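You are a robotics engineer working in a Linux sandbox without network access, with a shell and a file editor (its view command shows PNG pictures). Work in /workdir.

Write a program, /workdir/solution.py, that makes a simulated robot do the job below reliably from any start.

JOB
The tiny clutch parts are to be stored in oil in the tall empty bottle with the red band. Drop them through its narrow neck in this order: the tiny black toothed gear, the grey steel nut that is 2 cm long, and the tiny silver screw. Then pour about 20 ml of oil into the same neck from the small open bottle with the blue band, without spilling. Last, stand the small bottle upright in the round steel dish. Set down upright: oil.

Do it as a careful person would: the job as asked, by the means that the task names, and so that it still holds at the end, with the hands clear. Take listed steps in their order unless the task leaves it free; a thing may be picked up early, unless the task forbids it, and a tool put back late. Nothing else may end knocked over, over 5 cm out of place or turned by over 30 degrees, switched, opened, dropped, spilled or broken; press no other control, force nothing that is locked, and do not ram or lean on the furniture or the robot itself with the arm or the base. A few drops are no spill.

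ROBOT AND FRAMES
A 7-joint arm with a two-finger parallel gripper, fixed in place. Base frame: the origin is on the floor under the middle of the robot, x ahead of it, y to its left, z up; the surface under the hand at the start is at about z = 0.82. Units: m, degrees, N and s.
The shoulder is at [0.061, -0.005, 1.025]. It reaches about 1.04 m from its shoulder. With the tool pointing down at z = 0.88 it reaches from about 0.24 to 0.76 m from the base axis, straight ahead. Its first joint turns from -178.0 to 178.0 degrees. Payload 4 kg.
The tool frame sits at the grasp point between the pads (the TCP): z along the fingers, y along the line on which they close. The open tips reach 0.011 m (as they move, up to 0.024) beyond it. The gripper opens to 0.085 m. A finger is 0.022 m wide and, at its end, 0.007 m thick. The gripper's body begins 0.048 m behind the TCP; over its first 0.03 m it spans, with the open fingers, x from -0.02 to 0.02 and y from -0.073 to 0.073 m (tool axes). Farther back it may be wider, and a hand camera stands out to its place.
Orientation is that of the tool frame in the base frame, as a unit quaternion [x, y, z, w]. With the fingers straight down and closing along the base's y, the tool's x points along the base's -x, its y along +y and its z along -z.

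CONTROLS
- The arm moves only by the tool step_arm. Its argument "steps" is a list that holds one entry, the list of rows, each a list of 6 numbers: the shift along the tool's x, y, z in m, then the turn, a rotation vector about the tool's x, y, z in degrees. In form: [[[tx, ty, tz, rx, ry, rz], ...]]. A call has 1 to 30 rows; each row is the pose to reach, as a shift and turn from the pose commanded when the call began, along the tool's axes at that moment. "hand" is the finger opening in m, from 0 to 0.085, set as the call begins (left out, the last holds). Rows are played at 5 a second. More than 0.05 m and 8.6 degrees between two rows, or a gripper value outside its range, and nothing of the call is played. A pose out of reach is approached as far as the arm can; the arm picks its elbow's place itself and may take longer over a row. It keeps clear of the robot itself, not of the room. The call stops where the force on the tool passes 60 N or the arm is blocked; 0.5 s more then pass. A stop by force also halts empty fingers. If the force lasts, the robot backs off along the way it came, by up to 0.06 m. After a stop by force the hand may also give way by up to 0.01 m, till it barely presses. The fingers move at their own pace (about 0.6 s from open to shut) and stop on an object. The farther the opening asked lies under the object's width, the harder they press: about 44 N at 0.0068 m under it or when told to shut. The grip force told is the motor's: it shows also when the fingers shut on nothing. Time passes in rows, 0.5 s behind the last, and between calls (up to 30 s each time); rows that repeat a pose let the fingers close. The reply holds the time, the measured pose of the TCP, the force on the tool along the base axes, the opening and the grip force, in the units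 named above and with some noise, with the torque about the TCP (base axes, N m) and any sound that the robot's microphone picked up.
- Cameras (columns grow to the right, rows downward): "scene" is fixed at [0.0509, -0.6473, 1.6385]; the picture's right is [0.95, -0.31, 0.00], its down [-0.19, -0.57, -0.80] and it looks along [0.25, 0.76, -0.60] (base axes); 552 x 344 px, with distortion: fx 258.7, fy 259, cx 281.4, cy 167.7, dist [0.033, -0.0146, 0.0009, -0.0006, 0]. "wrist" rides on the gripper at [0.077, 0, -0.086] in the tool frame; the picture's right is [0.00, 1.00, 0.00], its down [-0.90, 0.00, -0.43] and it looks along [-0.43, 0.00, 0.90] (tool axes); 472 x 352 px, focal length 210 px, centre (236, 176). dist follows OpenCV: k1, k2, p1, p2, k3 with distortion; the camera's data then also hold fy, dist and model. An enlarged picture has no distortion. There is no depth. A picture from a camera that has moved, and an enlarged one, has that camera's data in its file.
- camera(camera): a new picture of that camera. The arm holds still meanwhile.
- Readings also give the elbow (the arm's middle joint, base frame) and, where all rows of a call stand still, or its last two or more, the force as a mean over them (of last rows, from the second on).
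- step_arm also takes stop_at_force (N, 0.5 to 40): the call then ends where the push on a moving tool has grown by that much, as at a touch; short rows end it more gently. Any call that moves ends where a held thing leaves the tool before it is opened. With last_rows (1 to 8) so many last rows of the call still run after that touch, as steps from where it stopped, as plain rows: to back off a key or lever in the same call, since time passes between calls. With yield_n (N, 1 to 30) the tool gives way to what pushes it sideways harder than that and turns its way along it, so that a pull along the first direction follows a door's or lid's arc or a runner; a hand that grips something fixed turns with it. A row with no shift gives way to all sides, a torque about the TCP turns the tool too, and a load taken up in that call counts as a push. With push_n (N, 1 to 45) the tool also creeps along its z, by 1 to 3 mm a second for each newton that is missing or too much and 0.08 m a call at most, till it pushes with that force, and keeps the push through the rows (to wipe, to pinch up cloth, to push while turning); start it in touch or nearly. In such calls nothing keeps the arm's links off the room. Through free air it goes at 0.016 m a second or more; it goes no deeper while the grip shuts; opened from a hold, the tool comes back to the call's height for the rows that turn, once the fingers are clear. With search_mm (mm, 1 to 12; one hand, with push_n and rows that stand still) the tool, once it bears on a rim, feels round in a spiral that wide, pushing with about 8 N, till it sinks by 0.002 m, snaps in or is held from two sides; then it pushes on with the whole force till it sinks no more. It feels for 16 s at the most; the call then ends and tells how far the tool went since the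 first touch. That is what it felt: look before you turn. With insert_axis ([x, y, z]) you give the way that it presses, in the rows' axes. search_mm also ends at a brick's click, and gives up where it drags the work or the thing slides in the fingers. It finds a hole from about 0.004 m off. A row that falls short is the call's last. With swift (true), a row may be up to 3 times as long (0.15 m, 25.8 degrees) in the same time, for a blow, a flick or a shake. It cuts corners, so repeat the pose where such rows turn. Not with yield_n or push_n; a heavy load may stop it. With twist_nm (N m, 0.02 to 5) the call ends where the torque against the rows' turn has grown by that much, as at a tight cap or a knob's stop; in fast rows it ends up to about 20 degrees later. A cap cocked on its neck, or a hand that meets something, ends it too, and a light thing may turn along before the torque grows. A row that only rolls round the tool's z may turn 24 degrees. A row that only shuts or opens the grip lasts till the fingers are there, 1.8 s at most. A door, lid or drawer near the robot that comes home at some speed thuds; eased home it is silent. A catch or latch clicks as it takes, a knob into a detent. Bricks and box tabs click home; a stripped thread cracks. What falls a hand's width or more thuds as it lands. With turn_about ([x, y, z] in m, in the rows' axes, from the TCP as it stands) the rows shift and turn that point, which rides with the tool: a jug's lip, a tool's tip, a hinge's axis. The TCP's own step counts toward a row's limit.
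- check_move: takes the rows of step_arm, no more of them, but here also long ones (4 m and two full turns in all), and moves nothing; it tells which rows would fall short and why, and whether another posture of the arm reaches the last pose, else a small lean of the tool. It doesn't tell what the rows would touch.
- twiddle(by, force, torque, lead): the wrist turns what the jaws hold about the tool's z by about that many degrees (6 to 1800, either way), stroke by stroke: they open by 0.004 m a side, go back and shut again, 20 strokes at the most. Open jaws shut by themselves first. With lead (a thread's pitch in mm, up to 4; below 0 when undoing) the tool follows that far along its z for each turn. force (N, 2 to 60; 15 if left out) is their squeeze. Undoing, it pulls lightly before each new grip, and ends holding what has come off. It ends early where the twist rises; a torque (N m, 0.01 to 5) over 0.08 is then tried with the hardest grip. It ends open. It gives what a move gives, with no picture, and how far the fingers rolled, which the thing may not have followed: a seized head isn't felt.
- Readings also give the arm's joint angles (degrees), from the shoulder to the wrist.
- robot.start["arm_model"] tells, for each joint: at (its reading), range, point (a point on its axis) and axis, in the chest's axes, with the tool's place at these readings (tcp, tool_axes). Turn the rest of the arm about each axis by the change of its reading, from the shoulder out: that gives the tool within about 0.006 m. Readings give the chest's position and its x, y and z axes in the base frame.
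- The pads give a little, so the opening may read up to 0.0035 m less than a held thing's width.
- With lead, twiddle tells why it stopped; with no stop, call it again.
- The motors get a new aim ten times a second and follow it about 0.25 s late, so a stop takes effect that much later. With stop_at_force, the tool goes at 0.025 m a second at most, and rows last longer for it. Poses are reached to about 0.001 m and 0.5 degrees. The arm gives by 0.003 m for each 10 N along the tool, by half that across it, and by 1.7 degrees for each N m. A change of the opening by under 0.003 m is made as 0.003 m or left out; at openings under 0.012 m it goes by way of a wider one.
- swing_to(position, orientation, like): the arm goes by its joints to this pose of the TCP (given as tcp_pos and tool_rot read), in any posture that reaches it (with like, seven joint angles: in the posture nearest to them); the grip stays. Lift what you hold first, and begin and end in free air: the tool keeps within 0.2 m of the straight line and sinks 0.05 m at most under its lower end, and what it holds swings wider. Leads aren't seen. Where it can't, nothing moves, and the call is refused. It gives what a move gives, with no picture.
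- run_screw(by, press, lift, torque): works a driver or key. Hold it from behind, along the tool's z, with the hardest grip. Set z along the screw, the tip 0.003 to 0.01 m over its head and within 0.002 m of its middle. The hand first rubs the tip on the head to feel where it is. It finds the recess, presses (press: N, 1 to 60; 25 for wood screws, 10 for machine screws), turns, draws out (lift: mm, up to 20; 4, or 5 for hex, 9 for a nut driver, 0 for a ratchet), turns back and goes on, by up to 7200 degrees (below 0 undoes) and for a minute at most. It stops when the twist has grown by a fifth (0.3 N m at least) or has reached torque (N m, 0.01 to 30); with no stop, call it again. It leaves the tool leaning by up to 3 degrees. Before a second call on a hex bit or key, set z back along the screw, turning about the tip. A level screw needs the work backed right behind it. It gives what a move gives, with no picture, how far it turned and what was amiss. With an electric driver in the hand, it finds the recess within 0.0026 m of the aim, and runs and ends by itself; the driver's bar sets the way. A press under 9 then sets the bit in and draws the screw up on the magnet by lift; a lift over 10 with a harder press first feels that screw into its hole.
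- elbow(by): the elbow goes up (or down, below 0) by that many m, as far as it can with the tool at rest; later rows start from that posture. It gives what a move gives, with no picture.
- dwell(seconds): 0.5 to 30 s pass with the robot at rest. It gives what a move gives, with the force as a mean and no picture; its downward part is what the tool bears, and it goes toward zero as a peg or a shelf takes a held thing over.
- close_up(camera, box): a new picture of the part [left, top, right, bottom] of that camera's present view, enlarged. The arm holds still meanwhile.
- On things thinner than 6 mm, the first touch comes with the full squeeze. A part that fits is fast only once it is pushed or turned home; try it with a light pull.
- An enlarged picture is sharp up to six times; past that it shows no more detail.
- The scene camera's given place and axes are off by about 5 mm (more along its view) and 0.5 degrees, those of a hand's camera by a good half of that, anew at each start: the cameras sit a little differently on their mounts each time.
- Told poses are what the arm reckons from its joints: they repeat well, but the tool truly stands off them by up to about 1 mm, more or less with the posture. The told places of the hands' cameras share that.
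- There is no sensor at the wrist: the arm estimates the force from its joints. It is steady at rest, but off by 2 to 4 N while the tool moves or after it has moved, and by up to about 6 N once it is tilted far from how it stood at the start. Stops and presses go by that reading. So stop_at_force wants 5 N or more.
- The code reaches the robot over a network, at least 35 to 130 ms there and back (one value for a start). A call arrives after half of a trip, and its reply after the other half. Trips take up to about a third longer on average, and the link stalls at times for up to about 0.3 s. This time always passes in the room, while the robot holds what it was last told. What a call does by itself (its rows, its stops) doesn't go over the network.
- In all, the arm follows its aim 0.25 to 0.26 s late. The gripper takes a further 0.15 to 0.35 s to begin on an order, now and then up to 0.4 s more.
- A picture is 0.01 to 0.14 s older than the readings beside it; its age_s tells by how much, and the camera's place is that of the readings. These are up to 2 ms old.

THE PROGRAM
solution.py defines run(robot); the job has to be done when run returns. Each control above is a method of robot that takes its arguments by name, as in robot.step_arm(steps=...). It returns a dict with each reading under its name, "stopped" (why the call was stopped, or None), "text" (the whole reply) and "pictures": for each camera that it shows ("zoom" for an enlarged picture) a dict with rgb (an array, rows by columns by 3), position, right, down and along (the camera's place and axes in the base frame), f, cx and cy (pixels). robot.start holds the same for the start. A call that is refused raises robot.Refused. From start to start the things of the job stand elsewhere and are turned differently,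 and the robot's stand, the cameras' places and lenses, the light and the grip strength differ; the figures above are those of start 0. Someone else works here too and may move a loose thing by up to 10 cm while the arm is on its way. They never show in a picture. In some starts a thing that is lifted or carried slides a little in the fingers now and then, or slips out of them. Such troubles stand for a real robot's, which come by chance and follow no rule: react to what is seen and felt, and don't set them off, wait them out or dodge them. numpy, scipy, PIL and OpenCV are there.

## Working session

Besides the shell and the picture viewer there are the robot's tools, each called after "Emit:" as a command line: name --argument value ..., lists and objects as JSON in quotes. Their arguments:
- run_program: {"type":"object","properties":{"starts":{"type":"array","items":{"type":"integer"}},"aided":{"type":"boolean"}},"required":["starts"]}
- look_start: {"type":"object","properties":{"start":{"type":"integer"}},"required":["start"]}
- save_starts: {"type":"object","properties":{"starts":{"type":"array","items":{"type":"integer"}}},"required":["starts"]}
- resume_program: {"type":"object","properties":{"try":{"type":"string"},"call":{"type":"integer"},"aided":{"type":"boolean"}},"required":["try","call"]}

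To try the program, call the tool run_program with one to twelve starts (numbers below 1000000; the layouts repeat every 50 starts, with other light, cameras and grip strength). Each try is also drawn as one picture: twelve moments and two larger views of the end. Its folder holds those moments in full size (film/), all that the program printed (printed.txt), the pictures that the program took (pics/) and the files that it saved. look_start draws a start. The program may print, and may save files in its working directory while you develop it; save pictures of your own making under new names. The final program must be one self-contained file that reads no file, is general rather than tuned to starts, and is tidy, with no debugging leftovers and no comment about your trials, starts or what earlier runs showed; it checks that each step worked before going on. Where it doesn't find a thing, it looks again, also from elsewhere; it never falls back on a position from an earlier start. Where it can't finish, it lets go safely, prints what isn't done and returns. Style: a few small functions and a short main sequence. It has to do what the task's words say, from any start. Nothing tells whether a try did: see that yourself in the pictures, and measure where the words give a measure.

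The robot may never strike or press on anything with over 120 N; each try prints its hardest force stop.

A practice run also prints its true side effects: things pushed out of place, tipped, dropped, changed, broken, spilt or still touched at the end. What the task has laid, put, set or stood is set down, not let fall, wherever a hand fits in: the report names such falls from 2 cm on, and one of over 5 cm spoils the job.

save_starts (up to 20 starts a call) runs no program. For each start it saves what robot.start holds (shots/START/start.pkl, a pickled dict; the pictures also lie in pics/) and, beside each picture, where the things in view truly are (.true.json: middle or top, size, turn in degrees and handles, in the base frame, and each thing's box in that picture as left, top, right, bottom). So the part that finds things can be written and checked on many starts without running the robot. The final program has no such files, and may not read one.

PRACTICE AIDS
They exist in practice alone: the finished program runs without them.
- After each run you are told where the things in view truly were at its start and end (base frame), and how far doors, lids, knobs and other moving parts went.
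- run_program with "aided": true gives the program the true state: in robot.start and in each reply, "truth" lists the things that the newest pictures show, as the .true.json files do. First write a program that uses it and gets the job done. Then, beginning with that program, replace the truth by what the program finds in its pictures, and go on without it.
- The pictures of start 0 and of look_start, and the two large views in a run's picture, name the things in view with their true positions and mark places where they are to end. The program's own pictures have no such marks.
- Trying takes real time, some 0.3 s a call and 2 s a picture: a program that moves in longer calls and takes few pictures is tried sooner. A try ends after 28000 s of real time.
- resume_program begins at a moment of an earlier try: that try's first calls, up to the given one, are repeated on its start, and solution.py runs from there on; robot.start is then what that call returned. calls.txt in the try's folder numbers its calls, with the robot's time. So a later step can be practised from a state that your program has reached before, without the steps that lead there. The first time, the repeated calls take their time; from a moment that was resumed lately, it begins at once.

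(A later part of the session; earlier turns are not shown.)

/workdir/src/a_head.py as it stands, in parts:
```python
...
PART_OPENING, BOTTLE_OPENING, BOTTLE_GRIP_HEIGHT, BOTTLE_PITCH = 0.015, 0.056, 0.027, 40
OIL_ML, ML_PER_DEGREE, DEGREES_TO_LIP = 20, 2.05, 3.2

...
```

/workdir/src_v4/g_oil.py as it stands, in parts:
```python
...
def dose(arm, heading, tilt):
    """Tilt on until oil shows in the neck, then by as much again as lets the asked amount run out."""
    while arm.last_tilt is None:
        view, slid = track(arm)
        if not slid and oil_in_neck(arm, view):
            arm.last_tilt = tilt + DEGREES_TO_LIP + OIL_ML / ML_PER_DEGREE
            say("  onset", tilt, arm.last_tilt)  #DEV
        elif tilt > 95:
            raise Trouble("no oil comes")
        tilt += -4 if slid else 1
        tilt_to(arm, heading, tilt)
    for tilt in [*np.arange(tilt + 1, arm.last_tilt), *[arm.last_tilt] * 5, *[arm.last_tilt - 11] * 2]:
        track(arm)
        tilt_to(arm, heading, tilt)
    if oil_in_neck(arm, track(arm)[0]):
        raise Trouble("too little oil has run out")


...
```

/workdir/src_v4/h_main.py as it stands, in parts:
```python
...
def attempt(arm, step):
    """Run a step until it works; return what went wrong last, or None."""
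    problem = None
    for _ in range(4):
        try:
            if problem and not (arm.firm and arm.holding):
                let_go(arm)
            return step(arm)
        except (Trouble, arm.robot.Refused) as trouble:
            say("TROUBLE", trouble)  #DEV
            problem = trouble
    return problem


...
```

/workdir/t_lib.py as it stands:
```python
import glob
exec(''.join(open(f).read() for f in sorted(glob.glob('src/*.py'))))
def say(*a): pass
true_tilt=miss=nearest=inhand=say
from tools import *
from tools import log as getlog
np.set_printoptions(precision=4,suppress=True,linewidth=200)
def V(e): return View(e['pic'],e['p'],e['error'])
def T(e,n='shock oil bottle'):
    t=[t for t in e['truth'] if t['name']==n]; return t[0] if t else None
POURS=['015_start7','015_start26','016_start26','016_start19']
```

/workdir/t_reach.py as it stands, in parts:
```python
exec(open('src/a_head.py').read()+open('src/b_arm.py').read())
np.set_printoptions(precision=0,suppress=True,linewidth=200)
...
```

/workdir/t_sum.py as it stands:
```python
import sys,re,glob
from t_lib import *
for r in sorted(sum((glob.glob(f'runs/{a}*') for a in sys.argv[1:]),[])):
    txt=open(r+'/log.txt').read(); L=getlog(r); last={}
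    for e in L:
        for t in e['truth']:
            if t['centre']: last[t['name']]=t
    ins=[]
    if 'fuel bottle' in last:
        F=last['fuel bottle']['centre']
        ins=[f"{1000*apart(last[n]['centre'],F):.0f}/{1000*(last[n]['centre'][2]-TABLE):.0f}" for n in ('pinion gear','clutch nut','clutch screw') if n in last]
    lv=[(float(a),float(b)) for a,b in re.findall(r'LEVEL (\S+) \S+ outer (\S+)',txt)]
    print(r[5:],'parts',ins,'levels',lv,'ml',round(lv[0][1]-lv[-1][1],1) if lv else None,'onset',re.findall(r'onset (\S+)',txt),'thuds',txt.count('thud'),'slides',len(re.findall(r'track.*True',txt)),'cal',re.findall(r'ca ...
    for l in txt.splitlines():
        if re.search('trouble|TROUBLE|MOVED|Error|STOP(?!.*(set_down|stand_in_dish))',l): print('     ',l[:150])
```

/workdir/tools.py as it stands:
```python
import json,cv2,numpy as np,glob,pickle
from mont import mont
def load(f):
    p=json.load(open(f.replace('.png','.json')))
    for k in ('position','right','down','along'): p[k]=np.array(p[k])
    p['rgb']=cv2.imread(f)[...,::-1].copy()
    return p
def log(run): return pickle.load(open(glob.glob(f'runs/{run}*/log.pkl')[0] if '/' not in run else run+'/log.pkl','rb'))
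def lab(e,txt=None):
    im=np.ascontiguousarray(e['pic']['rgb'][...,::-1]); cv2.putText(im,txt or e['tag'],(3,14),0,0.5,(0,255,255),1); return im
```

```bash
cd /workdir && python t_sum.py 052; python t_check.py 052
```

```text
052_start250 parts ['1/8', '18/8', '27/8'] levels [] ml None onset ['82'] thuds 3 slides 1 cal ['0.1463 6'] end 285 389.7
        MOVED 102 clutch nut [0.669, 0.154, 0.83] [0.608, 0.182, 0.83]
052_start252 parts ['1/8', '18/14', '1/15'] levels [] ml None onset ['82'] thuds 3 slides 0 cal ['0.1331 6'] end 290 394.1
        MOVED 102 clutch nut [0.669, 0.154, 0.83] [0.605, 0.193, 0.83]
052_start253 parts ['6/8', '22/8', '25/6'] levels [] ml None onset ['78'] thuds 3 slides 0 cal ['0.1156 6'] end 295 410
        MOVED 140 pinion gear [0.474, 0.177, 0.828] [0.471, 0.182, 0.828]
052_start256 parts ['8/8', '16/8', '13/6'] levels [] ml None onset ['77'] thuds 3 slides 1 cal ['0.09972 6'] end 270 357.1
        MOVED 114 pinion gear [0.447, 0.177, 0.828] [0.443, 0.18, 0.828]
052_start262 parts ['1/8', '16/8', '14/6'] levels [] ml None onset ['75'] thuds 3 slides 0 cal ['0.1315 6'] end 270 382.6
052_start267 parts ['4/8', '1/23', '27/6'] levels [] ml None onset ['79'] thuds 3 slides 1 cal ['0.1007 6'] end 274 364.2
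052_start269 parts ['4/8', '0/23', '24/6'] levels [] ml None onset ['80'] thuds 3 slides 5 cal ['0.1572 6'] end 294 422.9
      TROUBLE the oil bottle does not stay in the hand as it was taken
        STOP 167 play<let_go<attempt stopped in row 6: the force on the tool changed by as much as was aske [0.4446, 0.2518, 0.8608]
052_start271 parts ['4/8', '19/8', '22/6'] levels [] ml None onset ['77'] thuds 3 slides 0 cal ['0.1333 6'] end 288 402.5
052_start275 parts ['1/8', '12/14', '20/6'] levels [] ml None onset ['79'] thuds 2 slides 3 cal ['0.102 6'] end 268 357.9
052_start278 parts ['7/8', '18/8', '9/6'] levels [] ml None onset ['83'] thuds 3 slides 0 cal ['0.1033 6'] end 275 347.7
        MOVED 112 pinion gear [0.403, -0.119, 0.828] [0.403, -0.125, 0.828]
052_start286 parts ['3/8', '19/8', '5/15'] levels [] ml None onset ['79'] thuds 2 slides 4 cal ['0.09452 6'] end 315 440.3
      TROUBLE the oil bottle does not stay in the hand as it was taken
        STOP 163 play<let_go<attempt stopped in row 5: the force on the tool changed by as much as was aske [0.3843, 0.0111, 0.8618]
        MOVED 185 shock oil bottle [0.383, 0.008, 0.864] [0.38, 0.0, 0.87]
      TROUBLE the oil bottle does not stay in the hand as it was taken
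        STOP 187 play<let_go<attempt stopped in row 5: the force on the tool changed by as much as was aske [0.3872, 0.0194, 0.8684]
        MOVED 195 shock oil bottle [0.38, 0.0, 0.87] [0.383, 0.01, 0.864]
052_start290 parts ['2/8', '14/8', '25/6'] levels [] ml None onset ['76'] thuds 3 slides 0 cal ['0.1299 6'] end 280 389.6
052_start250 before [(np.float64(43.5), 0.045), (np.float64(43.8), 0.047), (np.float64(43.3), 0.046), (np.float64(43.0), 0.045)] after [(np.float64(21.8), 0.048), (np.float64(21.8), 0.048)] ML 21.5
052_start252 before [(np.float64(41.0), 0.04), (np.float64(41.3), 0.044), (np.float64(41.3), 0.045), (np.float64(41.5), 0.044)] after [(np.float64(20.0), 0.048), (np.float64(20.3), 0.048)] ML 21.2
052_start253 before [(np.float64(48.5), 0.05), (np.float64(49.0), 0.05), (np.float64(49.0), 0.05), (np.float64(49.0), 0.05)] after [(np.float64(27.0), 0.046), (np.float64(26.8), 0.046)] ML 21.9
052_start256 before [(np.float64(49.3), 0.05), (np.float64(48.8), 0.05), (np.float64(49.3), 0.05), (np.float64(48.3), 0.05)] after [(np.float64(30.0), 0.044), (np.float64(30.3), 0.044)] ML 19.0
052_start262 before [(np.float64(50.5), 0.049), (np.float64(50.5), 0.048), (np.float64(50.8), 0.048), (np.float64(50.8), 0.048)] after [(np.float64(33.8), 0.051), (np.float64(33.8), 0.051)] ML 16.8
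052_start267 before [(np.float64(48.5), 0.048), (np.float64(48.3), 0.049), (np.float64(49.0), 0.05), (np.float64(48.0), 0.05)] after [(np.float64(24.0), 0.048), (np.float64(24.5), 0.051)] ML 23.8
052_start269 before [(np.float64(45.0), 0.042), (np.float64(44.8), 0.039), (np.float64(44.8), 0.039), (np.float64(44.3), 0.04)] after [(np.float64(20.3), 0.048), (np.float64(21.0), 0.048)] ML 24.4
052_start271 before [(np.float64(48.5), 0.05), (np.float64(48.8), 0.05), (np.float64(48.3), 0.049), (np.float64(48.8), 0.05)] after [(np.float64(29.3), 0.045), (np.float64(28.8), 0.045)] ML 19.3
052_start275 before [(np.float64(46.8), 0.049), (np.float64(46.8), 0.048), (np.float64(46.8), 0.049), (np.float64(46.5), 0.048)] after [(np.float64(25.0), 0.048), (np.float64(25.3), 0.051)] ML 21.4
052_start278 before [(np.float64(39.8), 0.041), (np.float64(40.0), 0.043), (np.float64(39.5), 0.043), (np.float64(39.8), 0.042)] after [(np.float64(19.8), 0.045), (np.float64(19.8), 0.046)] ML 19.9
052_start286 before [(np.float64(47.8), 0.045), (np.float64(47.8), 0.048), (np.float64(47.8), 0.041), (np.float64(48.0), 0.041)] after [(np.float64(24.0), 0.046), (np.float64(23.5), 0.046)] ML 23.7
052_start290 before [(np.float64(50.0), 0.049), (np.float64(50.3), 0.05), (np.float64(49.8), 0.05), (np.float64(50.3), 0.05)] after [(np.float64(31.3), 0.044), (np.float64(30.8), 0.044)] ML 18.8
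mean 20.953041666666667 sd 2.2161408504644333
```

```bash
cd /workdir && python t_check.py 045 | sed 's/np.float64//g' | awk '{print $1, $(NF-1), $NF}'; cat dev_hook.py; grep -n -E "track|onset|blue" runs/052_start267/log.txt | tail -75
```

```text
045_start131 ML 21.9
045_start132 ML 17.4
045_start134 ML 20.5
045_start135 ML 21.1
045_start136 ML 20.6
045_start138 ML 20.4
045_start139 ML 20.9
045_start40 ML 18.7
mean sd 1.3447318938029746


# ================= practice harness (not part of the final program)
import pickle, traceback, builtins, inspect
LOG, OUT, TR = [], [], {}
def say(*a):
    OUT.append(' '.join(np.array2string(np.array(x),precision=4,suppress_small=True,max_line_width=200) if isinstance(x,np.ndarray) else (f'{x:.4g}' if isinstance(x,float) else str(x)) for x in a))
def where():
    return '<'.join(f.function for f in inspect.stack(0)[2:8] if f.function not in ('call','look','move','go','run','<genexpr>','<listcomp>','<lambda>'))
TRUE_NAMES={'tall bottle':'fuel bottle','oil bottle':'shock oil bottle','dish':'steel parts dish'}
def miss(name,p):
    t=TR.get(TRUE_NAMES[name]); return (1000*(p[:2]-t['centre'][:2])).round(1) if t and t['centre'] else ''
def nearest(p):
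    ts=[t for t in TR.values() if t['centre']]
    if not ts: return ''
    t=min(ts,key=lambda t:apart(t['centre'],p)); return f"{t['name']} {1000*apart(t['centre'],p):.1f}"
def true_tilt(): return TR.get('shock oil bottle',{}).get('tilt')
def inhand(arm):
    ts=[TR[n] for n in ('pinion gear','clutch nut','clutch screw') if n in TR and TR[n]['centre']]
    if not ts: return ''
    t=min(ts,key=lambda t:np.linalg.norm(arm.pose.point-t['centre'])); return f"{t['name']} off neck {(1000*(np.array(t['centre'])-TR['fuel bottle']['centre'])).round(1)}"
OIL_RADIUS=0.0178
def yellowness(rgb):
    return (rgb[..., :2].mean(-1) - rgb[..., 2]) / (rgb[..., 1] + rgb[..., 2] + 40)


def level(arm):
    """The oil in the held bottle in ml, from the width of its surface while the bottle is upright."""
    track(arm)
    arm.travel(viewpoint(arm, arm.places[TALL])._replace(pitch=arm.hold.pitch))
    arm.wait(1.5)
    view, _ = track(arm)
    image, turn = yellowness(cv2.GaussianBlur(view.rgb, (0, 0), 0.8)), view.tool * arm.hold.turn
    levels, sides, edges = np.arange(0.008, 0.057, 0.00025), np.r_[50:105:2, -50:-105:-2], []
    for level in levels:
        centre = view.tcp + view.tool.apply(arm.hold.point(level))
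        inside, outside = view.sample(image, circle(centre, OIL_RADIUS + np.array([-0.0003, 0.0003]), turn, sides)).T
        edges.append(np.clip(np.nan_to_num(inside - outside), -0.05, 0.05).mean())
    edges=np.array(edges); k=np.flatnonzero(edges>0.6*edges.max())[-1]
    while k>0 and edges[k-1]>=edges[k]: k-=1
    say("LEVEL", 1000 * levels[np.argmax(edges)], float(max(edges)), 'outer', 1000*levels[k])


class Spy:
    def __init__(s, robot):
        s.r=robot; s.start=robot.start; s.Refused=robot.Refused; s.last=robot.start; s.n=0; s.tag=''
        for t in robot.start.get('truth',[]): TR[t['name']]=t
    def __getattr__(s, name):
        def call(**kw):
            s.n+=1
            r=getattr(s.r,name)(**kw)
            if 'tcp_pos' in r: s.last=r
            if r.get('stopped'): say('  STOP',s.n,where(),r['stopped'][:70],r.get('tcp_pos'))
            if r.get('heard'): say('  heard',s.n,r['heard'])
            for t in r.get('truth',[]) if r.get('pictures') else []:
                o=TR.get(t['name'])
                if o and o['centre'] and t['centre'] and t['name'] in ('fuel bottle','shock oil bottle','steel parts dish','pinion gear','clutch nut','clutch screw') and max(t['centre'][2],o['centre'][2])<0.906 and abs(t['centre'][2]-o['centre'][2])<0.008 and apart(o['centre'],t['centre'])>0.003: say('  MOVED',s.n,t['name'],o['centre'],t['centre'])
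                TR[t['name']]=t
            if r.get('pictures'):
                LOG.append(dict(tag=s.tag or where(),n=s.n,pic=list(r['pictures'].values())[0],truth=r.get('truth',[]),p=np.array(s.last['tcp_pos']),q=s.last['tool_rot'],clock=s.last['clock'],width=s.last['width'],joints=s.last['joint angles'],error=ARM[0].error.copy() if ARM else None))
            return r
        return call
ARM=[]
def _wait(self,seconds): self.reply=self.robot.dwell(seconds=seconds)
Arm.wait=_wait
_init=Arm.__init__
def _spy_init(self,robot): _init(self,robot); ARM[:]=[self]
Arm.__init__=_spy_init
_run=globals().get('dev_main') or run
def run(robot):
    spy=Spy(robot)
    try: _run(spy)
    except Exception: say(traceback.format_exc())
    finally:
        say('end',spy.n,spy.last['clock'])
        pickle.dump(LOG,open('log.pkl','wb')); open('log.txt','w').write('\n'.join(OUT)+'\n')
55:  track 90 [0.1505 0.4199 0.0104] [ 34.4082   0.3279 -28.7033] 40 False tilt -0.006005 0
56:  track 90 [-0.0356  0.1097 -0.0518] [ 34.4082   0.3279 -28.7033] 40 False tilt -0.006863 0
57:  track 90 [-0.036   0.1371 -0.0735] [ 34.4082   0.3279 -28.7033] 40 False tilt 0.0604 0
59:  track 90 [-0.1749  0.0503 -0.0309] [ 34.4082   0.3279 -28.7033] 40 False tilt -0.03565 0
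60:  track 90 [-0.1254  0.0802 -0.0561] [ 34.4082   0.3279 -28.7033] 40 False tilt -0.1931 0
61:  track 90 [-0.3337 -0.0141 -0.0988] [ 34.4082   0.3279 -28.7033] 40 False tilt 20.16 20
63:  track 90 [-0.3745  0.102  -0.0298] [ 34.4082   0.3279 -28.7033] 40 False tilt 40.04 40
65:  track 90 [-0.3706 -0.0299  0.0061] [ 34.4082   0.3279 -28.7033] 40 False tilt 52.01 52
67:  track 89 [-0.3897 -0.1491  0.0357] [ 34.4082   0.3279 -28.7033] 40 False tilt 61.87 62
68:    blue 1.226
69:  track 89 [-0.3953 -0.0856  0.0464] [ 34.4082   0.3279 -28.7033] 40 False tilt 63.14 63
70:    blue 1.221
71:  track 87 [-0.4023  0.0082  0.0247] [ 34.4082   0.3279 -28.7033] 40 False tilt 63.94 64
72:    blue 1.219
73:  track 82 [-0.3881 -0.0321  0.0698] [ 34.4082   0.3279 -28.7033] 40 False tilt 65.01 65
74:    blue 1.217
75:  track 85 [-0.38   -0.0423  0.0681] [ 34.4082   0.3279 -28.7033] 40 False tilt 65.83 66
76:    blue 1.216
77:  track 87 [-0.425  -0.1046  0.0565] [ 34.4082   0.3279 -28.7033] 40 False tilt 67.01 67
78:    blue 1.209
79:  track 86 [-0.4025  0.0162  0.0726] [ 34.4082   0.3279 -28.7033] 40 False tilt 68.21 68
80:    blue 1.21
81:  track 79 [-0.4522  0.0723  0.0365] [ 34.4082   0.3279 -28.7033] 40 False tilt 69.1 69
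82:    blue 1.203
83:  track 83 [-0.4166 -0.0652  0.0478] [ 34.4082   0.3279 -28.7033] 40 False tilt 69.64 70
84:    blue 1.206
85:  track 78 [-0.3793  0.0188  0.0916] [ 34.4082   0.3279 -28.7033] 40 False tilt 70.95 71
86:    blue 1.201
87:  track 74 [-0.3873 -0.0805  0.0806] [ 34.4082   0.3279 -28.7033] 40 False tilt 72.29 73
88:    blue 1.193
89:  track 74 [-0.3872 -0.0759  0.1014] [ 34.4082   0.3279 -28.7033] 40 False tilt 72.89 73
90:    blue 1.185
91:  track 73 [-0.3667 -0.0362  0.1257] [ 34.4082   0.3279 -28.7033] 40 False tilt 74.07 74
92:    blue 1.163
93:  track 74 [-0.4091 -0.1484  0.1179] [ 34.4082   0.3279 -28.7033] 40 False tilt 75.1 75
94:    blue 1.155
95:  track 73 [-0.3871 -0.0467  0.1865] [ 34.4082   0.3279 -28.7033] 40 False tilt 75.97 76
96:    blue 1.08
97:  track 73 [-0.4297 -0.0605  0.1607] [ 34.4082   0.3279 -28.7033] 40 False tilt 76.81 77
98:    blue 0.9056
99:  track 73 [-0.4237 -0.1088  0.1466] [ 34.4082   0.3279 -28.7033] 40 False tilt 78.06 78
100:    blue 0.9565
101:  track 67 [-0.3759 -0.0669  0.2016] [ 34.4082   0.3279 -28.7033] 40 False tilt 78.94 79
102:    blue 0.4767
103:  onset 79 91.96
104:  track 66 [-0.3869 -0.031   0.1849] [ 34.4082   0.3279 -28.7033] 40 False tilt 79.98 80
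105:  track 64 [-0.3813 -0.09    0.2241] [ 34.4082   0.3279 -28.7033] 40 False tilt 81.01 81
106:  track 64 [-0.4183 -0.0696  0.1574] [ 34.4082   0.3279 -28.7033] 40 False tilt 82.13 82
107:  track 64 [-0.4213 -0.1443  0.1645] [ 34.4082   0.3279 -28.7033] 40 False tilt 83.13 83
108:  track 64 [-0.3887 -0.0579  0.2554] [ 34.4082   0.3279 -28.7033] 40 False tilt 83.77 84
109:  track 65 [-0.4383 -0.0842  0.265 ] [ 34.4082   0.3279 -28.7033] 40 False tilt 85.12 85
110:  track 66 [-0.4586 -0.0744  0.2671] [ 34.4082   0.3279 -28.7033] 40 False tilt 85.71 86
111:  track 61 [-0.503  -0.0713  0.2034] [ 34.4082   0.3279 -28.7033] 40 False tilt 87.26 87
112:  track 61 [-0.4766 -0.126   0.2733] [ 34.4082   0.3279 -28.7033] 40 False tilt 88.1 88
113:  track 59 [-0.4386 -0.092   0.316 ] [ 34.4082   0.3279 -28.7033] 40 False tilt 88.95 89
114:  track 57 [-0.4275 -0.1239  0.2144] [ 34.4082   0.3279 -28.7033] 40 False tilt 90.01 90
115:  track 57 [-0.3881 -0.0972  0.1922] [ 34.4082   0.3279 -28.7033] 40 False tilt 90.85 91
116:  track 57 [-0.3973 -0.1236  0.1903] [ 34.4082   0.3279 -28.7033] 40 False tilt 91.83 92
117:  track 60 [-0.4347 -0.1558  0.257 ] [ 34.4082   0.3279 -28.7033] 40 False tilt 91.91 92
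118:  track 55 [-0.4148 -0.044   0.1955] [ 34.4082   0.3279 -28.7033] 40 False tilt 91.98 92
119:  track 58 [-0.4014 -0.0571  0.1962] [ 34.4082   0.3279 -28.7033] 40 False tilt 91.98 92
120:  track 56 [-0.4291 -0.0972  0.2224] [ 34.4082   0.3279 -28.7033] 40 False tilt 92.32 93
121:  track 62 [-0.4109 -0.1175  0.1873] [ 34.4082   0.3279 -28.7033] 40 False tilt 80.76 81
122:  track 63 [-0.3807 -0.1243  0.2125] [ 34.4082   0.3279 -28.7033] 40 False tilt 80.76 81
123:    blue 1.017
127:  track 90 [-5.9601 -0.0167 -0.6091] [ 28.5597   0.1208 -29.3381] 39 True tilt 1.012 1
129:  track 90 [-0.0918  0.1773  0.0051] [ 28.5597   0.1208 -29.3381] 39 False tilt -0.03234 0
```

```bash
cd /workdir && cat t_dose4.py; cat t_lib.py; cat vol.py | head -40
```

```text
import re,numpy as np
D={'045_start40':19,'045_start131':21,'045_start132':18,'045_start134':20,'045_start135':22,'045_start136':20,'045_start138':21,'045_start139':21}
G=dict(zip([f'046_start{n}' for n in range(160,172)],[18.8,23.0,18.2,22.0,20.3,20.7,20.1,19.9,19.7,22.9,19.6,21.7]))
for S in (D,G):
  for lev in (0.2,0,-0.2):
    X=[]
    for r,ml in S.items():
        seq=[];tilts=[];on=None
        for l in open(f'runs/{r}/log.txt'):
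            if l.startswith('  track'): t=float(l.split()[-2]); tilts.append(t)
            if 'blue' in l and on is None: seq.append((t,float(l.split()[1])))
            if 'onset' in l: on=float(l.split()[1])
        k=next((i for i,s in enumerate(seq) if s[1]<lev),len(seq)-1); (t0,b0),(t1,b1)=seq[k-1:k+1]
        cross=t0+(t1-t0)*(b0-lev)/(b0-b1); top=np.mean(sorted(tilts)[-5:]); X.append((top-cross,cross,ml))
    X=np.array(X); A=np.c_[np.ones(len(X)),X[:,0]-X[:,0].mean(),X[:,1]-80]; c=np.linalg.lstsq(A,X[:,2],rcond=None)[0]
    print(lev,'delta',X[:,0].mean().round(2),X[:,0].std().round(2),'fit',c.round(2),'sd raw',X[:,2].std().round(2),'minus 2.05*delta',(X[:,2]-2.05*X[:,0]).std().round(2),'fit res',(X[:,2]-A@c).std().round(2))
    if lev==0: print(X.round(1).tolist())
import glob
exec(''.join(open(f).read() for f in sorted(glob.glob('src/*.py'))))
def say(*a): pass
true_tilt=miss=nearest=inhand=say
from tools import *
from tools import log as getlog
np.set_printoptions(precision=4,suppress=True,linewidth=200)
def V(e): return View(e['pic'],e['p'],e['error'])
def T(e,n='shock oil bottle'):
    t=[t for t in e['truth'] if t['name']==n]; return t[0] if t else None
POURS=['015_start7','015_start26','016_start26','016_start19']
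import numpy as np
PZ=np.array([1.2,50,54,58,62,66,70,72,88]); PR=np.array([17.8,17.8,17.2,15.3,12.7,10,7.4,6.8,6.8])
def kept(th,lipz=88,lipr=6.8,head=0):
    z=np.linspace(PZ[0],88,870); r=np.interp(z,PZ,PR); t=np.radians(th)
    lvl=lipz*np.cos(t)-lipr*np.sin(t)+head
    x=np.clip((z*np.cos(t)-lvl)/max(np.sin(t),1e-9)/r,-1,1)
    return np.trapezoid(r*r*(np.arccos(x)-x*np.sqrt(1-x*x)),z)/1000
if __name__=='__main__':
    for th in range(40,100,4): print(th,round(kept(th),1))
```

```bash
cd /workdir && cat > t_dose5.py <<'E'
from t_check import *
import pickle
if __name__=='__main__':
    rs=sorted(sum((glob.glob(f'runs/{a}*') for a in ('045','046','047','048','052')),[]))
    with Pool(2) as p: R=p.map(job,rs)
    pickle.dump([r[:4] for r in R],open('dose5.pkl','wb'))
E
python t_dose5.py; cat > t_dose6.py <<'E'
import pickle,re,numpy as np
R=pickle.load(open('dose5.pkl','rb')); X=[]
for r,A,B,ml in R:
    if not ml: continue
    seq=[];on=None;rows=[]
    for l in open(r+'/log.txt'):
        if l.startswith('  track'):
            w=l.split(); t=float(w[-2]); tt=float(w[-1]) if w[-1]!='None' else np.nan; rows.append((t,tt,float(w[-5]),w[-4]=='True'))
        if l.startswith('    blue') and on is None: seq.append((t,float(l.split()[1])))
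        if 'onset' in l: on=float(l.split()[1]); last=float(l.split()[2])
    rows=np.array(rows); k=np.argsort(rows[:,0])[-5:]
    top=rows[k,0].mean(); ttop=rows[k,1].mean(); mx=rows[:,0].max()
    a=np.median([x[0] for x in A]); b=max(B,key=lambda b:b[1])[0]
    sl=int(rows[rows[:,0]>61,3].sum())
    print(r[5:],f'before {a:.1f} after {b:.1f} ml {ml:.1f} onset {on} top {top:.1f} true {ttop:.1f} max {mx:.1f} pitch {rows[k,2].mean():.1f} slides {sl}',[round(s[1],2) for s in seq[-5:]])
    X.append((a,b,on,top,ttop,mx))
X=np.array(X); np.save('dose6.npy',X)
for name,x,y in (('after~top',X[:,3],X[:,1]),('after~true',X[:,4],X[:,1]),('onset~before',X[:,0],X[:,2])):
    g=np.isfinite(x); c=np.polyfit(x[g],y[g],1); print(name,c,np.std(y[g]-np.polyval(c,x[g])))
print((X[:,0]-X[:,1]).mean(),(X[:,0]-X[:,1]).std())
E
python t_dose6.py
```

```text
045_start131 before 41.3 after 19.3 ml 22.0 onset 84.0 top 97.0 true 96.0 max 97.1 pitch 39.0 slides 0 [0.38, 0.41, 0.46, 0.32, -0.97]
045_start132 before 50.0 after 32.5 ml 17.5 onset 76.0 top 89.0 true 89.0 max 89.2 pitch 40.0 slides 0 [0.58, 0.57, 0.57, 0.54, -0.27]
045_start134 before 40.9 after 20.3 ml 20.6 onset 83.0 top 96.0 true 95.6 max 96.1 pitch 39.5 slides 0 [0.35, 0.35, 0.33, 0.27, -0.56]
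045_start135 before 44.5 after 23.3 ml 21.2 onset 81.0 top 94.0 true 94.4 max 94.1 pitch 41.0 slides 0 [0.63, 0.64, 0.64, 0.21, -0.52]
045_start136 before 42.0 after 21.3 ml 20.7 onset 81.0 top 94.0 true 94.6 max 94.2 pitch 39.5 slides 0 [0.48, 0.49, 0.49, 0.4, -0.65]
045_start138 before 40.8 after 20.3 ml 20.5 onset 83.0 top 96.0 true 95.8 max 96.3 pitch 39.5 slides 0 [0.65, 0.65, 0.61, 0.61, -0.61]
045_start139 before 47.3 after 26.3 ml 21.0 onset 79.0 top 91.9 true 92.0 max 92.2 pitch 40.0 slides 0 [0.6, 0.59, 0.58, 0.15, -0.78]
045_start40 before 50.8 after 32.0 ml 18.8 onset 76.0 top 89.0 true 88.8 max 89.2 pitch 39.0 slides 0 [0.5, 0.48, 0.44, 0.39, -0.71]
046_start160 before 51.1 after 32.3 ml 18.9 onset 76.0 top 89.0 true 88.8 max 89.1 pitch 40.0 slides 0 [0.63, 0.6, 0.59, 0.54, -0.56]
046_start161 before 39.9 after 16.8 ml 23.1 onset 82.0 top 95.0 true 96.0 max 95.1 pitch 40.0 slides 0 [0.55, 0.56, 0.47, 0.08, -1.38]
046_start162 before 45.0 after 26.8 ml 18.2 onset 80.0 top 93.0 true 92.6 max 93.3 pitch 39.5 slides 0 [0.64, 0.63, 0.64, 0.21, -0.59]
046_start163 before 46.6 after 24.5 ml 22.1 onset 80.0 top 93.0 true 93.0 max 93.2 pitch 40.0 slides 0 [0.65, 0.64, 0.59, 0.34, -0.52]
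046_start164 before 48.8 after 28.3 ml 20.4 onset 78.0 top 91.0 true 91.0 max 91.1 pitch 40.0 slides 0 [0.63, 0.63, 0.34, 0.39, -0.78]
046_start165 before 39.8 after 19.0 ml 20.8 onset 83.0 top 95.9 true 96.2 max 96.3 pitch 40.5 slides 0 [0.66, 0.62, 0.62, 0.08, -0.9]
046_start166 before 50.0 after 29.8 ml 20.2 onset 77.0 top 89.9 true 89.8 max 90.0 pitch 39.5 slides 0 [0.67, 0.66, 0.56, 0.54, -0.65]
046_start167 before 41.8 after 21.8 ml 20.0 onset 81.0 top 94.0 true 94.2 max 94.2 pitch 40.0 slides 0 [0.49, 0.47, 0.48, 0.47, -0.13]
046_start168 before 50.8 after 31.0 ml 19.8 onset 76.0 top 89.0 true 89.0 max 89.0 pitch 40.0 slides 0 [0.53, 0.51, 0.43, 0.12, -1.1]
046_start169 before 41.3 after 18.3 ml 23.0 onset 83.0 top 96.0 true 96.0 max 96.2 pitch 40.5 slides 0 [0.64, 0.62, 0.26, 0.08, -1.02]
046_start170 before 38.5 after 18.8 ml 19.7 onset 84.0 top 96.9 true 96.4 max 97.2 pitch 39.5 slides 0 [0.67, 0.66, 0.65, 0.62, -0.5]
046_start171 before 51.3 after 29.5 ml 21.8 onset 77.0 top 90.0 true 90.0 max 90.0 pitch 40.0 slides 0 [0.54, 0.52, 0.49, 0.26, -0.19]
047_start152 before 42.6 after 18.8 ml 23.8 onset 81.0 top 94.2 true 95.8 max 94.3 pitch 40.0 slides 0 [0.12, 0.12, 0.09, 0.09, -1.16]
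047_start153 before 40.8 after 20.8 ml 20.0 onset 82.0 top 95.0 true 94.6 max 95.2 pitch 39.5 slides 0 [0.61, 0.6, 0.6, 0.33, -0.29]
047_start154 before 50.6 after 32.8 ml 17.9 onset 75.0 top 88.1 true 88.0 max 88.2 pitch 39.5 slides 0 [0.64, 0.63, 0.63, 0.48, -0.11]
047_start155 before 49.8 after 28.3 ml 21.5 onset 77.0 top 90.1 true 90.6 max 90.2 pitch 37.0 slides 1 [0.32, 0.27, 0.05, 0.13, -0.49]
047_start172 before 39.8 after 19.0 ml 20.8 onset 82.0 top 95.0 true 96.0 max 95.0 pitch 40.0 slides 0 [0.5, 0.46, 0.41, 0.3, -1.17]
047_start173 before 47.4 after 26.5 ml 20.9 onset 79.0 top 92.0 true 91.6 max 92.3 pitch 39.5 slides 0 [0.48, 0.48, 0.47, 0.44, -0.77]
047_start174 before 50.6 after 30.3 ml 20.3 onset 77.0 top 90.0 true 90.0 max 90.2 pitch 40.0 slides 0 [0.68, 0.66, 0.61, 0.08, -0.55]
047_start175 before 42.1 after 22.0 ml 20.1 onset 81.0 top 94.0 true 94.0 max 94.1 pitch 40.0 slides 0 [0.55, 0.55, 0.55, 0.55, -0.2]
047_start176 before 48.6 after 28.3 ml 20.3 onset 79.0 top 92.0 true 91.0 max 92.1 pitch 39.0 slides 0 [0.56, 0.54, 0.49, 0.22, -0.66]
047_start177 before 47.3 after 29.0 ml 18.3 onset 78.0 top 91.0 true 91.0 max 91.1 pitch 38.0 slides 1 [0.63, 0.63, 0.64, 0.08, -0.08]
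047_start178 before 42.5 after 21.3 ml 21.2 onset 82.0 top 95.0 true 95.0 max 95.3 pitch 40.5 slides 0 [0.65, 0.64, 0.63, 0.61, -0.48]
047_start179 before 42.6 after 21.5 ml 21.1 onset 82.0 top 95.0 true 94.6 max 95.4 pitch 40.0 slides 0 [0.65, 0.65, 0.66, 0.62, -1.01]
048_start152 before 43.0 after 21.0 ml 22.0 onset 81.0 top 94.0 true 94.0 max 94.0 pitch 40.5 slides 0 [1.17, 1.17, 1.14, 1.11, 0.47]
048_start155 before 49.5 after 28.3 ml 21.2 onset 77.0 top 89.9 true 89.2 max 90.3 pitch 39.5 slides 0 [1.14, 1.13, 1.07, 1.07, 0.75]
048_start156 before 49.8 after 30.3 ml 19.5 onset 77.0 top 90.0 true 89.6 max 90.0 pitch 39.5 slides 0 [1.32, 1.32, 1.3, 1.28, 0.71]
048_start157 before 50.8 after 32.8 ml 18.0 onset 75.0 top 88.0 true 88.0 max 88.2 pitch 40.5 slides 0 [1.27, 1.27, 1.26, 1.21, 0.63]
048_start158 before 49.0 after 29.3 ml 19.7 onset 76.0 top 89.0 true 89.4 max 89.4 pitch 40.5 slides 0 [1.41, 1.41, 1.41, 1.38, 0.73]
048_start159 before 41.5 after 22.8 ml 18.7 onset 82.0 top 94.9 true 94.8 max 95.1 pitch 40.0 slides 0 [1.27, 1.27, 1.27, 1.22, 0.71]
048_start180 before 38.9 after 17.8 ml 21.1 onset 84.0 top 97.0 true 97.0 max 97.0 pitch 39.5 slides 1 [1.23, 1.23, 1.24, 1.16, 0.8]
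048_start181 before 39.0 after 16.8 ml 22.2 onset 84.0 top 97.0 true 97.0 max 97.0 pitch 39.5 slides 0 [1.27, 1.25, 1.23, 0.91, 0.61]
048_start182 before 48.0 after 28.3 ml 19.7 onset 78.0 top 91.0 true 90.4 max 91.3 pitch 40.0 slides 0 [1.23, 1.22, 1.2, 1.16, 0.5]
048_start183 before 42.3 after 21.0 ml 21.3 onset 82.0 top 95.0 true 94.8 max 95.1 pitch 39.5 slides 0 [1.21, 1.2, 1.2, 0.96, 0.6]
048_start190 before 50.0 after 30.8 ml 19.2 onset 77.0 top 90.0 true 89.0 max 90.0 pitch 39.5 slides 0 [1.27, 1.27, 1.26, 0.88, 0.47]
052_start250 before 43.4 after 21.8 ml 21.6 onset 82.0 top 94.9 true 94.6 max 95.0 pitch 39.5 slides 0 [1.27, 1.27, 1.26, 0.89, 0.44]
052_start252 before 41.3 after 20.0 ml 21.3 onset 82.0 top 95.0 true 94.8 max 95.4 pitch 40.0 slides 0 [1.11, 1.1, 1.09, 1.01, 0.56]
052_start253 before 49.0 after 27.0 ml 22.0 onset 78.0 top 91.0 true 91.0 max 91.2 pitch 40.0 slides 0 [1.28, 1.26, 1.19, 0.96, 0.43]
052_start256 before 49.0 after 30.0 ml 19.0 onset 77.0 top 89.9 true 90.2 max 90.2 pitch 40.5 slides 0 [1.31, 1.31, 1.3, 1.27, 0.61]
052_start262 before 50.6 after 33.8 ml 16.9 onset 75.0 top 87.9 true 88.0 max 88.0 pitch 40.0 slides 0 [1.3, 1.3, 1.3, 1.22, 0.58]
052_start267 before 48.4 after 24.5 ml 23.9 onset 79.0 top 92.0 true 92.2 max 92.3 pitch 40.0 slides 0 [1.16, 1.08, 0.91, 0.96, 0.48]
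052_start269 before 44.8 after 20.3 ml 24.5 onset 80.0 top 93.0 true 93.4 max 93.2 pitch 39.0 slides 1 [1.11, 1.11, 1.1, 1.07, 0.51]
052_start271 before 48.6 after 29.3 ml 19.3 onset 77.0 top 90.0 true 90.0 max 90.2 pitch 40.0 slides 0 [1.16, 1.15, 1.15, 1.14, 0.77]
052_start275 before 46.8 after 25.3 ml 21.5 onset 79.0 top 91.9 true 91.0 max 92.0 pitch 35.5 slides 0 [1.32, 1.32, 1.31, 1.18, 0.65]
052_start278 before 39.8 after 19.8 ml 20.0 onset 83.0 top 95.9 true 95.2 max 96.4 pitch 40.0 slides 0 [1.34, 1.33, 1.33, 1.3, 0.68]
052_start286 before 47.8 after 24.0 ml 23.8 onset 79.0 top 91.9 true 92.0 max 92.0 pitch 37.0 slides 0 [1.26, 1.25, 1.22, 0.9, 0.53]
052_start290 before 50.1 after 31.3 ml 18.8 onset 76.0 top 88.9 true 89.0 max 89.1 pitch 40.0 slides 0 [1.26, 1.26, 1.25, 1.22, 0.84]
after~top [ -1.7512744  187.06252298] 1.3686176710058366
after~true [ -1.75201874 187.05213288] 1.0315268810676628
onset~before [ -0.63683341 108.60011054] 0.7318819917895663
20.58545454545454 1.6529222807245663
```

```bash
cd /workdir && cat > t_dose7.py <<'E'
import pickle,re,numpy as np
R=pickle.load(open('dose5.pkl','rb')); X=[]
for r,A,B,ml in R:
    if not ml: continue
    seq=[];on=None;rows=[]
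    for l in open(r+'/log.txt'):
        if l.startswith('  track'):
            w=l.split(); t=float(w[-2]); tt=float(w[-1]) if w[-1]!='None' else np.nan; rows.append((t,tt,float(w[-5]),w[-4]=='True'))
        if l.startswith('    blue') and on is None: seq.append((t,float(l.split()[1])))
        if 'onset' in l: on=float(l.split()[1]); last=float(l.split()[2])
    rows=np.array(rows); k=np.argsort(rows[:,0])[-5:]
    top=rows[k,0].mean(); ttop=rows[k,1].mean()
    a=np.median([x[0] for x in A]); b=max(B,key=lambda b:b[1])[0]
    s=np.array([q[1] for q in seq]); base=np.median(s[:-3]); new=r[5:8] in('048','052')
    rel=(base-s)/(0.72 if new else 1.35)
    X.append((a,b,on,top,ttop,rel[-1],rel[-2],rel[-3],new))
X=np.array(X); a,b,on,top,ttop,r1,r2,r3,new=X.T; ml=a-b
def fit(name,y,*f):
    A=np.c_[np.ones(len(y)),np.array(f).T]; c=np.linalg.lstsq(A,y,rcond=None)[0]; e=y-A@c
    H=np.diag(A@np.linalg.pinv(A)); print(f'{name:28s}',c.round(2),'sd',e.std().round(2),'loo',np.sqrt(np.mean((e/(1-H))**2)).round(2),'range',e.min().round(1),e.max().round(1))
o=on-80
print(ml.mean(),ml.std())
fit('onset',ml,o); fit('onset2',ml,o,o*o); fit('r2',ml,r2); fit('r1',ml,r1);fit('r1+r2+r3',ml,r1+r2+r3); fit('r1,r2,r3',ml,r1,r2,r3)
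fit('onset2,r2',ml,o,o*o,r2); fit('onset2,sum',ml,o,o*o,r1+r2+r3); fit('onset,sum',ml,o,r1+r2+r3)
fit('onset2,a',ml,o,o*o,a-45); fit('onset2,a,sum',ml,o,o*o,a-45,r1+r2+r3)
t=top-93; fit('after top2',b,t,t*t); t=ttop-93; fit('after true2',b,t,t*t)
E
python t_dose7.py
```

```text
20.58545454545454 1.6529222807245663
onset                        [20.72  0.29] sd 1.45 loo 1.5 range -2.6 3.8
onset2                       [21.48  0.19 -0.1 ] sd 1.3 loo 1.36 range -3.2 3.0
r2                           [19.97  3.05] sd 1.58 loo 1.64 range -3.5 4.1
r1                           [18.27  2.55] sd 1.56 loo 1.61 range -4.0 3.9
r1+r2+r3                     [18.15  2.08] sd 1.49 loo 1.54 range -3.8 4.0
r1,r2,r3                     [18.42  1.62  1.01  7.72] sd 1.43 loo 1.52 range -3.6 3.7
onset2,r2                    [20.98  0.2  -0.09  2.09] sd 1.25 loo 1.34 range -3.4 3.2
onset2,sum                   [19.52  0.19 -0.09  1.57] sd 1.18 loo 1.27 range -3.2 3.2
onset,sum                    [18.54  0.26  1.85] sd 1.3 loo 1.37 range -2.6 3.8
onset2,a                     [21.33  0.84 -0.08  0.43] sd 1.21 loo 1.3 range -3.1 3.3
onset2,a,sum                 [19.76  0.66 -0.08  0.32  1.29] sd 1.14 loo 1.24 range -3.1 3.3
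after top2                   [23.82 -1.7   0.05] sd 1.33 loo 1.4 range -3.9 2.9
after true2                  [ 2.395e+01 -1.730e+00  2.000e-02] sd 1.02 loo 1.08 range -3.0 2.2
```

```bash
cd /workdir && grep -v -E "blue|sight" runs/052_start286/log.txt | sed -n '/pour the oil/,$p' | cut -c1-190 | head -40; echo; grep -v -E "blue|sight" runs/052_start269/log.txt | sed -n '/pour the oil/,$p' | cut -c1-190 | grep -n -E -B1 -A1 "True|TROUB|STOP|gripped|onset"; echo;  grep -v -E "blue|sight" runs/052_start275/log.txt | sed -n '/pour the oil/,$p' | cut -c1-190 | grep -n -E "True|TROUB|STOP|gripped|onset"
```

```text
STEP pour the oil 230.5
  side 0.07759 65
  gripped bottle 0.0363 33.3
  track 90 [-0.8116  0.6647 -0.1962] [ 33.4298   0.5669 -28.9284] 40 False tilt -0.1565 1
  track 0 [0. 0. 0.] [ 18.0402   0.4046 -24.5382] 45.5 True tilt -5.407 6
TROUBLE the oil bottle does not stay in the hand as it was taken
  STOP 163 play<let_go<attempt stopped in row 5: the force on the tool changed by as much as was aske [0.3843, 0.0111, 0.8618]
  side 0.07621 65
  gripped bottle 0.0363 32.7
  track 90 [-0.5852 -0.2592 -0.1757] [ 33.6423  -0.1014 -28.821 ] 40.5 False tilt -0.3626 0
  MOVED 185 shock oil bottle [0.383, 0.008, 0.864] [0.38, 0.0, 0.87]
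  track 0 [0. 0. 0.] [  3.9904   0.3949 -24.7683] 54.5 True tilt -14.77 16
TROUBLE the oil bottle does not stay in the hand as it was taken
  STOP 187 play<let_go<attempt stopped in row 5: the force on the tool changed by as much as was aske [0.3872, 0.0194, 0.8684]
  MOVED 195 shock oil bottle [0.38, 0.0, 0.87] [0.383, 0.01, 0.864]
  side 0.07457 65
  gripped bottle 0.0363 33.1
  track 90 [-1.0408  0.0366 -0.0391] [ 33.2149   0.4256 -28.7537] 40 False tilt -0.2189 0
  track 90 [-0.0474  0.1104 -0.055 ] [ 33.2149   0.4256 -28.7537] 40 False tilt 0.09753 1
  track 90 [ 0.0586  0.1249 -0.0518] [ 33.2149   0.4256 -28.7537] 40 False tilt -0.01558 1
  track 90 [-3.4    -0.3358  0.0807] [ 29.8228   0.144  -28.7499] 39.5 True tilt 0.7545 1
  track 90 [ 0.0607  0.1628 -0.0402] [ 29.8228   0.144  -28.7499] 39.5 False tilt 0.1676 1
  track 90 [-0.0932 -0.165   0.0449] [ 29.8228   0.144  -28.7499] 39.5 False tilt 20.08 21
  track 90 [-0.1769 -0.1539  0.0497] [ 29.8228   0.144  -28.7499] 39.5 False tilt 40.03 40
  track 90 [0.5006 0.0153 2.0667] [ 30.6126   0.0838 -26.9116] 37 True tilt 54.27 54
  track 90 [-0.053   0.0197  0.0438] [ 30.6126   0.0838 -26.9116] 37 False tilt 61.94 62
  track 90 [-0.0181 -0.1346  0.0949] [ 30.6126   0.0838 -26.9116] 37 False tilt 62.77 63
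  track 90 [-0.0422  0.1804  0.0514] [ 30.6126   0.0838 -26.9116] 37 False tilt 64.53 64
  track 90 [-0.0788 -0.1005  0.03  ] [ 30.6126   0.0838 -26.9116] 37 False tilt 64.88 65
  track 90 [-0.0657  0.0596  0.0426] [ 30.6126   0.0838 -26.9116] 37 False tilt 65.9 66
  track 90 [-0.0475 -0.0732  0.0701] [ 30.6126   0.0838 -26.9116] 37 False tilt 66.8 67
  track 90 [-0.0692  0.0329  0.0503] [ 30.6126   0.0838 -26.9116] 37 False tilt 68.24 68
  track 90 [-0.0593 -0.0292  0.0656] [ 30.6126   0.0838 -26.9116] 37 False tilt 68.69 69
  track 90 [-0.0817  0.0556  0.0504] [ 30.6126   0.0838 -26.9116] 37 False tilt 70.23 70
  track 90 [-0.0254 -0.0457  0.1395] [ 30.6126   0.0838 -26.9116] 37 False tilt 71.03 71
  track 90 [-0.0634 -0.1148  0.0813] [ 30.6126   0.0838 -26.9116] 37 False tilt 72 72
  track 90 [-0.0454  0.0126  0.1187] [ 30.6126   0.0838 -26.9116] 37 False tilt 72.97 73
  track 90 [-0.1133 -0.0665  0.0366] [ 30.6126   0.0838 -26.9116] 37 False tilt 74.06 74
  track 90 [-0.0912  0.0258  0.0704] [ 30.6126   0.0838 -26.9116] 37 False tilt 75.13 75
  track 90 [-0.0737 -0.1061  0.0928] [ 30.6126   0.0838 -26.9116] 37 False tilt 75.56 75

2-  side 0.08831 55
3:  gripped bottle 0.0363 42.2
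4-  track 90 [ 0.1183  0.4142 -0.4266] [ 34.4529   0.3526 -29.1721] 39.5 False tilt 0.5607 0
5-  track 90 [-0.074   0.0285 -0.0776] [ 34.4529   0.3526 -29.1721] 39.5 False tilt 0.6343 0
6:  track 0 [0. 0. 0.] [  9.4201   0.5707 -31.7133] 54.5 True tilt -14.37 15
7:TROUBLE the oil bottle does not stay in the hand as it was taken
8:  STOP 167 play<let_go<attempt stopped in row 6: the force on the tool changed by as much as was aske [0.4446, 0.2518, 0.8608]
9-  side 0.08899 55
10:  gripped bottle 0.0363 42
11:  track 90 [-0.2985 -0.1774 -1.2132] [ 34.0658   0.06   -29.921 ] 39.5 True tilt 0.5176 0
12-  track 90 [-0.0161  0.1637 -0.021 ] [ 34.0658   0.06   -29.921 ] 39.5 False tilt 0.4556 0
13:  track 90 [-1.6827  0.0478 -0.2692] [ 32.5012   0.3047 -30.1674] 39 True tilt 1.019 1
14-  track 90 [-0.0572  0.0859 -0.0162] [ 32.5012   0.3047 -30.1674] 39 False tilt 1.017 1
--
37-  track 74 [-0.1391  0.098   0.078 ] [ 32.5012   0.3047 -30.1674] 39 False tilt 80.14 80
38:  onset 80 92.96
39-  track 73 [-0.1858 -0.0578  0.0734] [ 32.5012   0.3047 -30.1674] 39 False tilt 80.9 81
--
55-  track 60 [-0.1959  0.1105  0.2313] [ 32.5012   0.3047 -30.1674] 39 False tilt 93.2 94
56:  track 75 [ 1.6979 -0.0225  1.52  ] [ 34.5163   0.38   -28.9201] 35.5 True tilt 85.53 86
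57-  track 83 [-0.0136  0.0109 -0.0392] [ 34.5163   0.38   -28.9201] 35.5 False tilt 82.03 82
--
59-  side 0.1235 55
60:  track 90 [-1.9407  0.0748 -1.9568] [ 32.706    0.3389 -30.8722] 35 True tilt 1.014 1
61-  side 0.124 55
--
63-  side 0.124 55
64:  STOP 287 play<stand_in_dish<attempt stopped in row 7: the force on the tool changed by as much as was aske [0.533, -0.2681, 0.8515]
65-  set [ 0.6182 -0.4614  0.2988] stopped in row 7: the force on the tool changed by as much as was asked; the commanded pose now lies on the row's line, as far along as the tool got

3:  gripped bottle 0.0367 36.8
9:  track 90 [-1.6679  0.3132  1.0177] [ 33.2808  -0.2497 -28.3316] 38 True tilt 21.32 21
11:  track 90 [ 0.2513 -0.0143  1.7483] [ 33.9062  -0.2306 -26.8308] 35.5 True tilt 54.76 54
30:  onset 79 91.96
52:  track 90 [-5.2842 -0.0726 -2.053 ] [ 28.9701  -0.2658 -29.1765] 33 True tilt 2.265 2
56:  STOP 259 play<stand_in_dish<attempt stopped in row 7: the force on the tool changed by as much as was aske [0.5491, -0.1537, 0.8556]
```

```bash
cd /workdir && cp -r src src_v5 && python - <<'E'
import re
p='src/a_head.py'; s=open(p).read()
s=s.replace("OIL_ML, ML_PER_DEGREE, DEGREES_TO_LIP = 20, 2.05, 3.2","OIL_ML, ML_PER_DEGREE = 20, 2.05")
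open(p,'w').write(s)
p='src/g_oil.py'; s=open(p).read()
s=s.replace("""    \"\"\"Tilt on until oil shows in the neck, then by as much again as lets the asked amount run out.\"\"\"
""","""    \"\"\"Tilt on until oil shows in the neck, then till it is at the lip, then by what lets the asked amount run out.\"\"\"
""")
s=s.replace("""            arm.last_tilt = tilt + DEGREES_TO_LIP + OIL_ML / ML_PER_DEGREE
""","""            to_lip = np.interp(tilt, [75, 79], [4.0, 2.5])  # a steeper neck takes longer to fill
            arm.last_tilt = tilt + to_lip + OIL_ML / ML_PER_DEGREE
""")
open(p,'w').write(s)
p='src/h_main.py'; s=open(p).read()
s=s.replace("for _ in range(4):","for _ in range(6):")
open(p,'w').write(s)
E
python build.py final && awk 'length>120' solution.py; grep -n -E "say\(|DEV|print\(" solution.py; python -m pyflakes solution.py 2>/dev/null; python - <<'E'
import ast,re
s=open('/workdir/solution.py').read(); t=ast.parse(s)
names=[n.name for n in ast.walk(t) if isinstance(n,(ast.FunctionDef,ast.ClassDef))]
for n in t.body:
    if isinstance(n,ast.Assign):
        names+=[x.id for g in n.targets for x in ast.walk(g) if isinstance(x,ast.Name)]
for n in names:
    if len(re.findall(r'\b'+n+r'\b',s))<2: print('unused',n)
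print(len([n for n in ast.walk(t) if isinstance(n,ast.FunctionDef)]),'functions; longest',sorted([(n.end_lineno-n.lineno+1,n.name) for n in ast.walk(t) if isinstance(n,ast.FunctionDef)])[-6:])
E
```

```text
972 lines
750:    print(f"The {part.name} fell over the neck, but is not seen in the bottle.")
971:            print(f"Stopped, as {problem}. Not done: {', '.join(list(steps)[number:])}.")
96 functions; longest [(16, 'pick'), (17, 'find_vessel'), (18, 'play'), (19, 'blobs'), (19, 'drop'), (25, 'take_bottle')]
```

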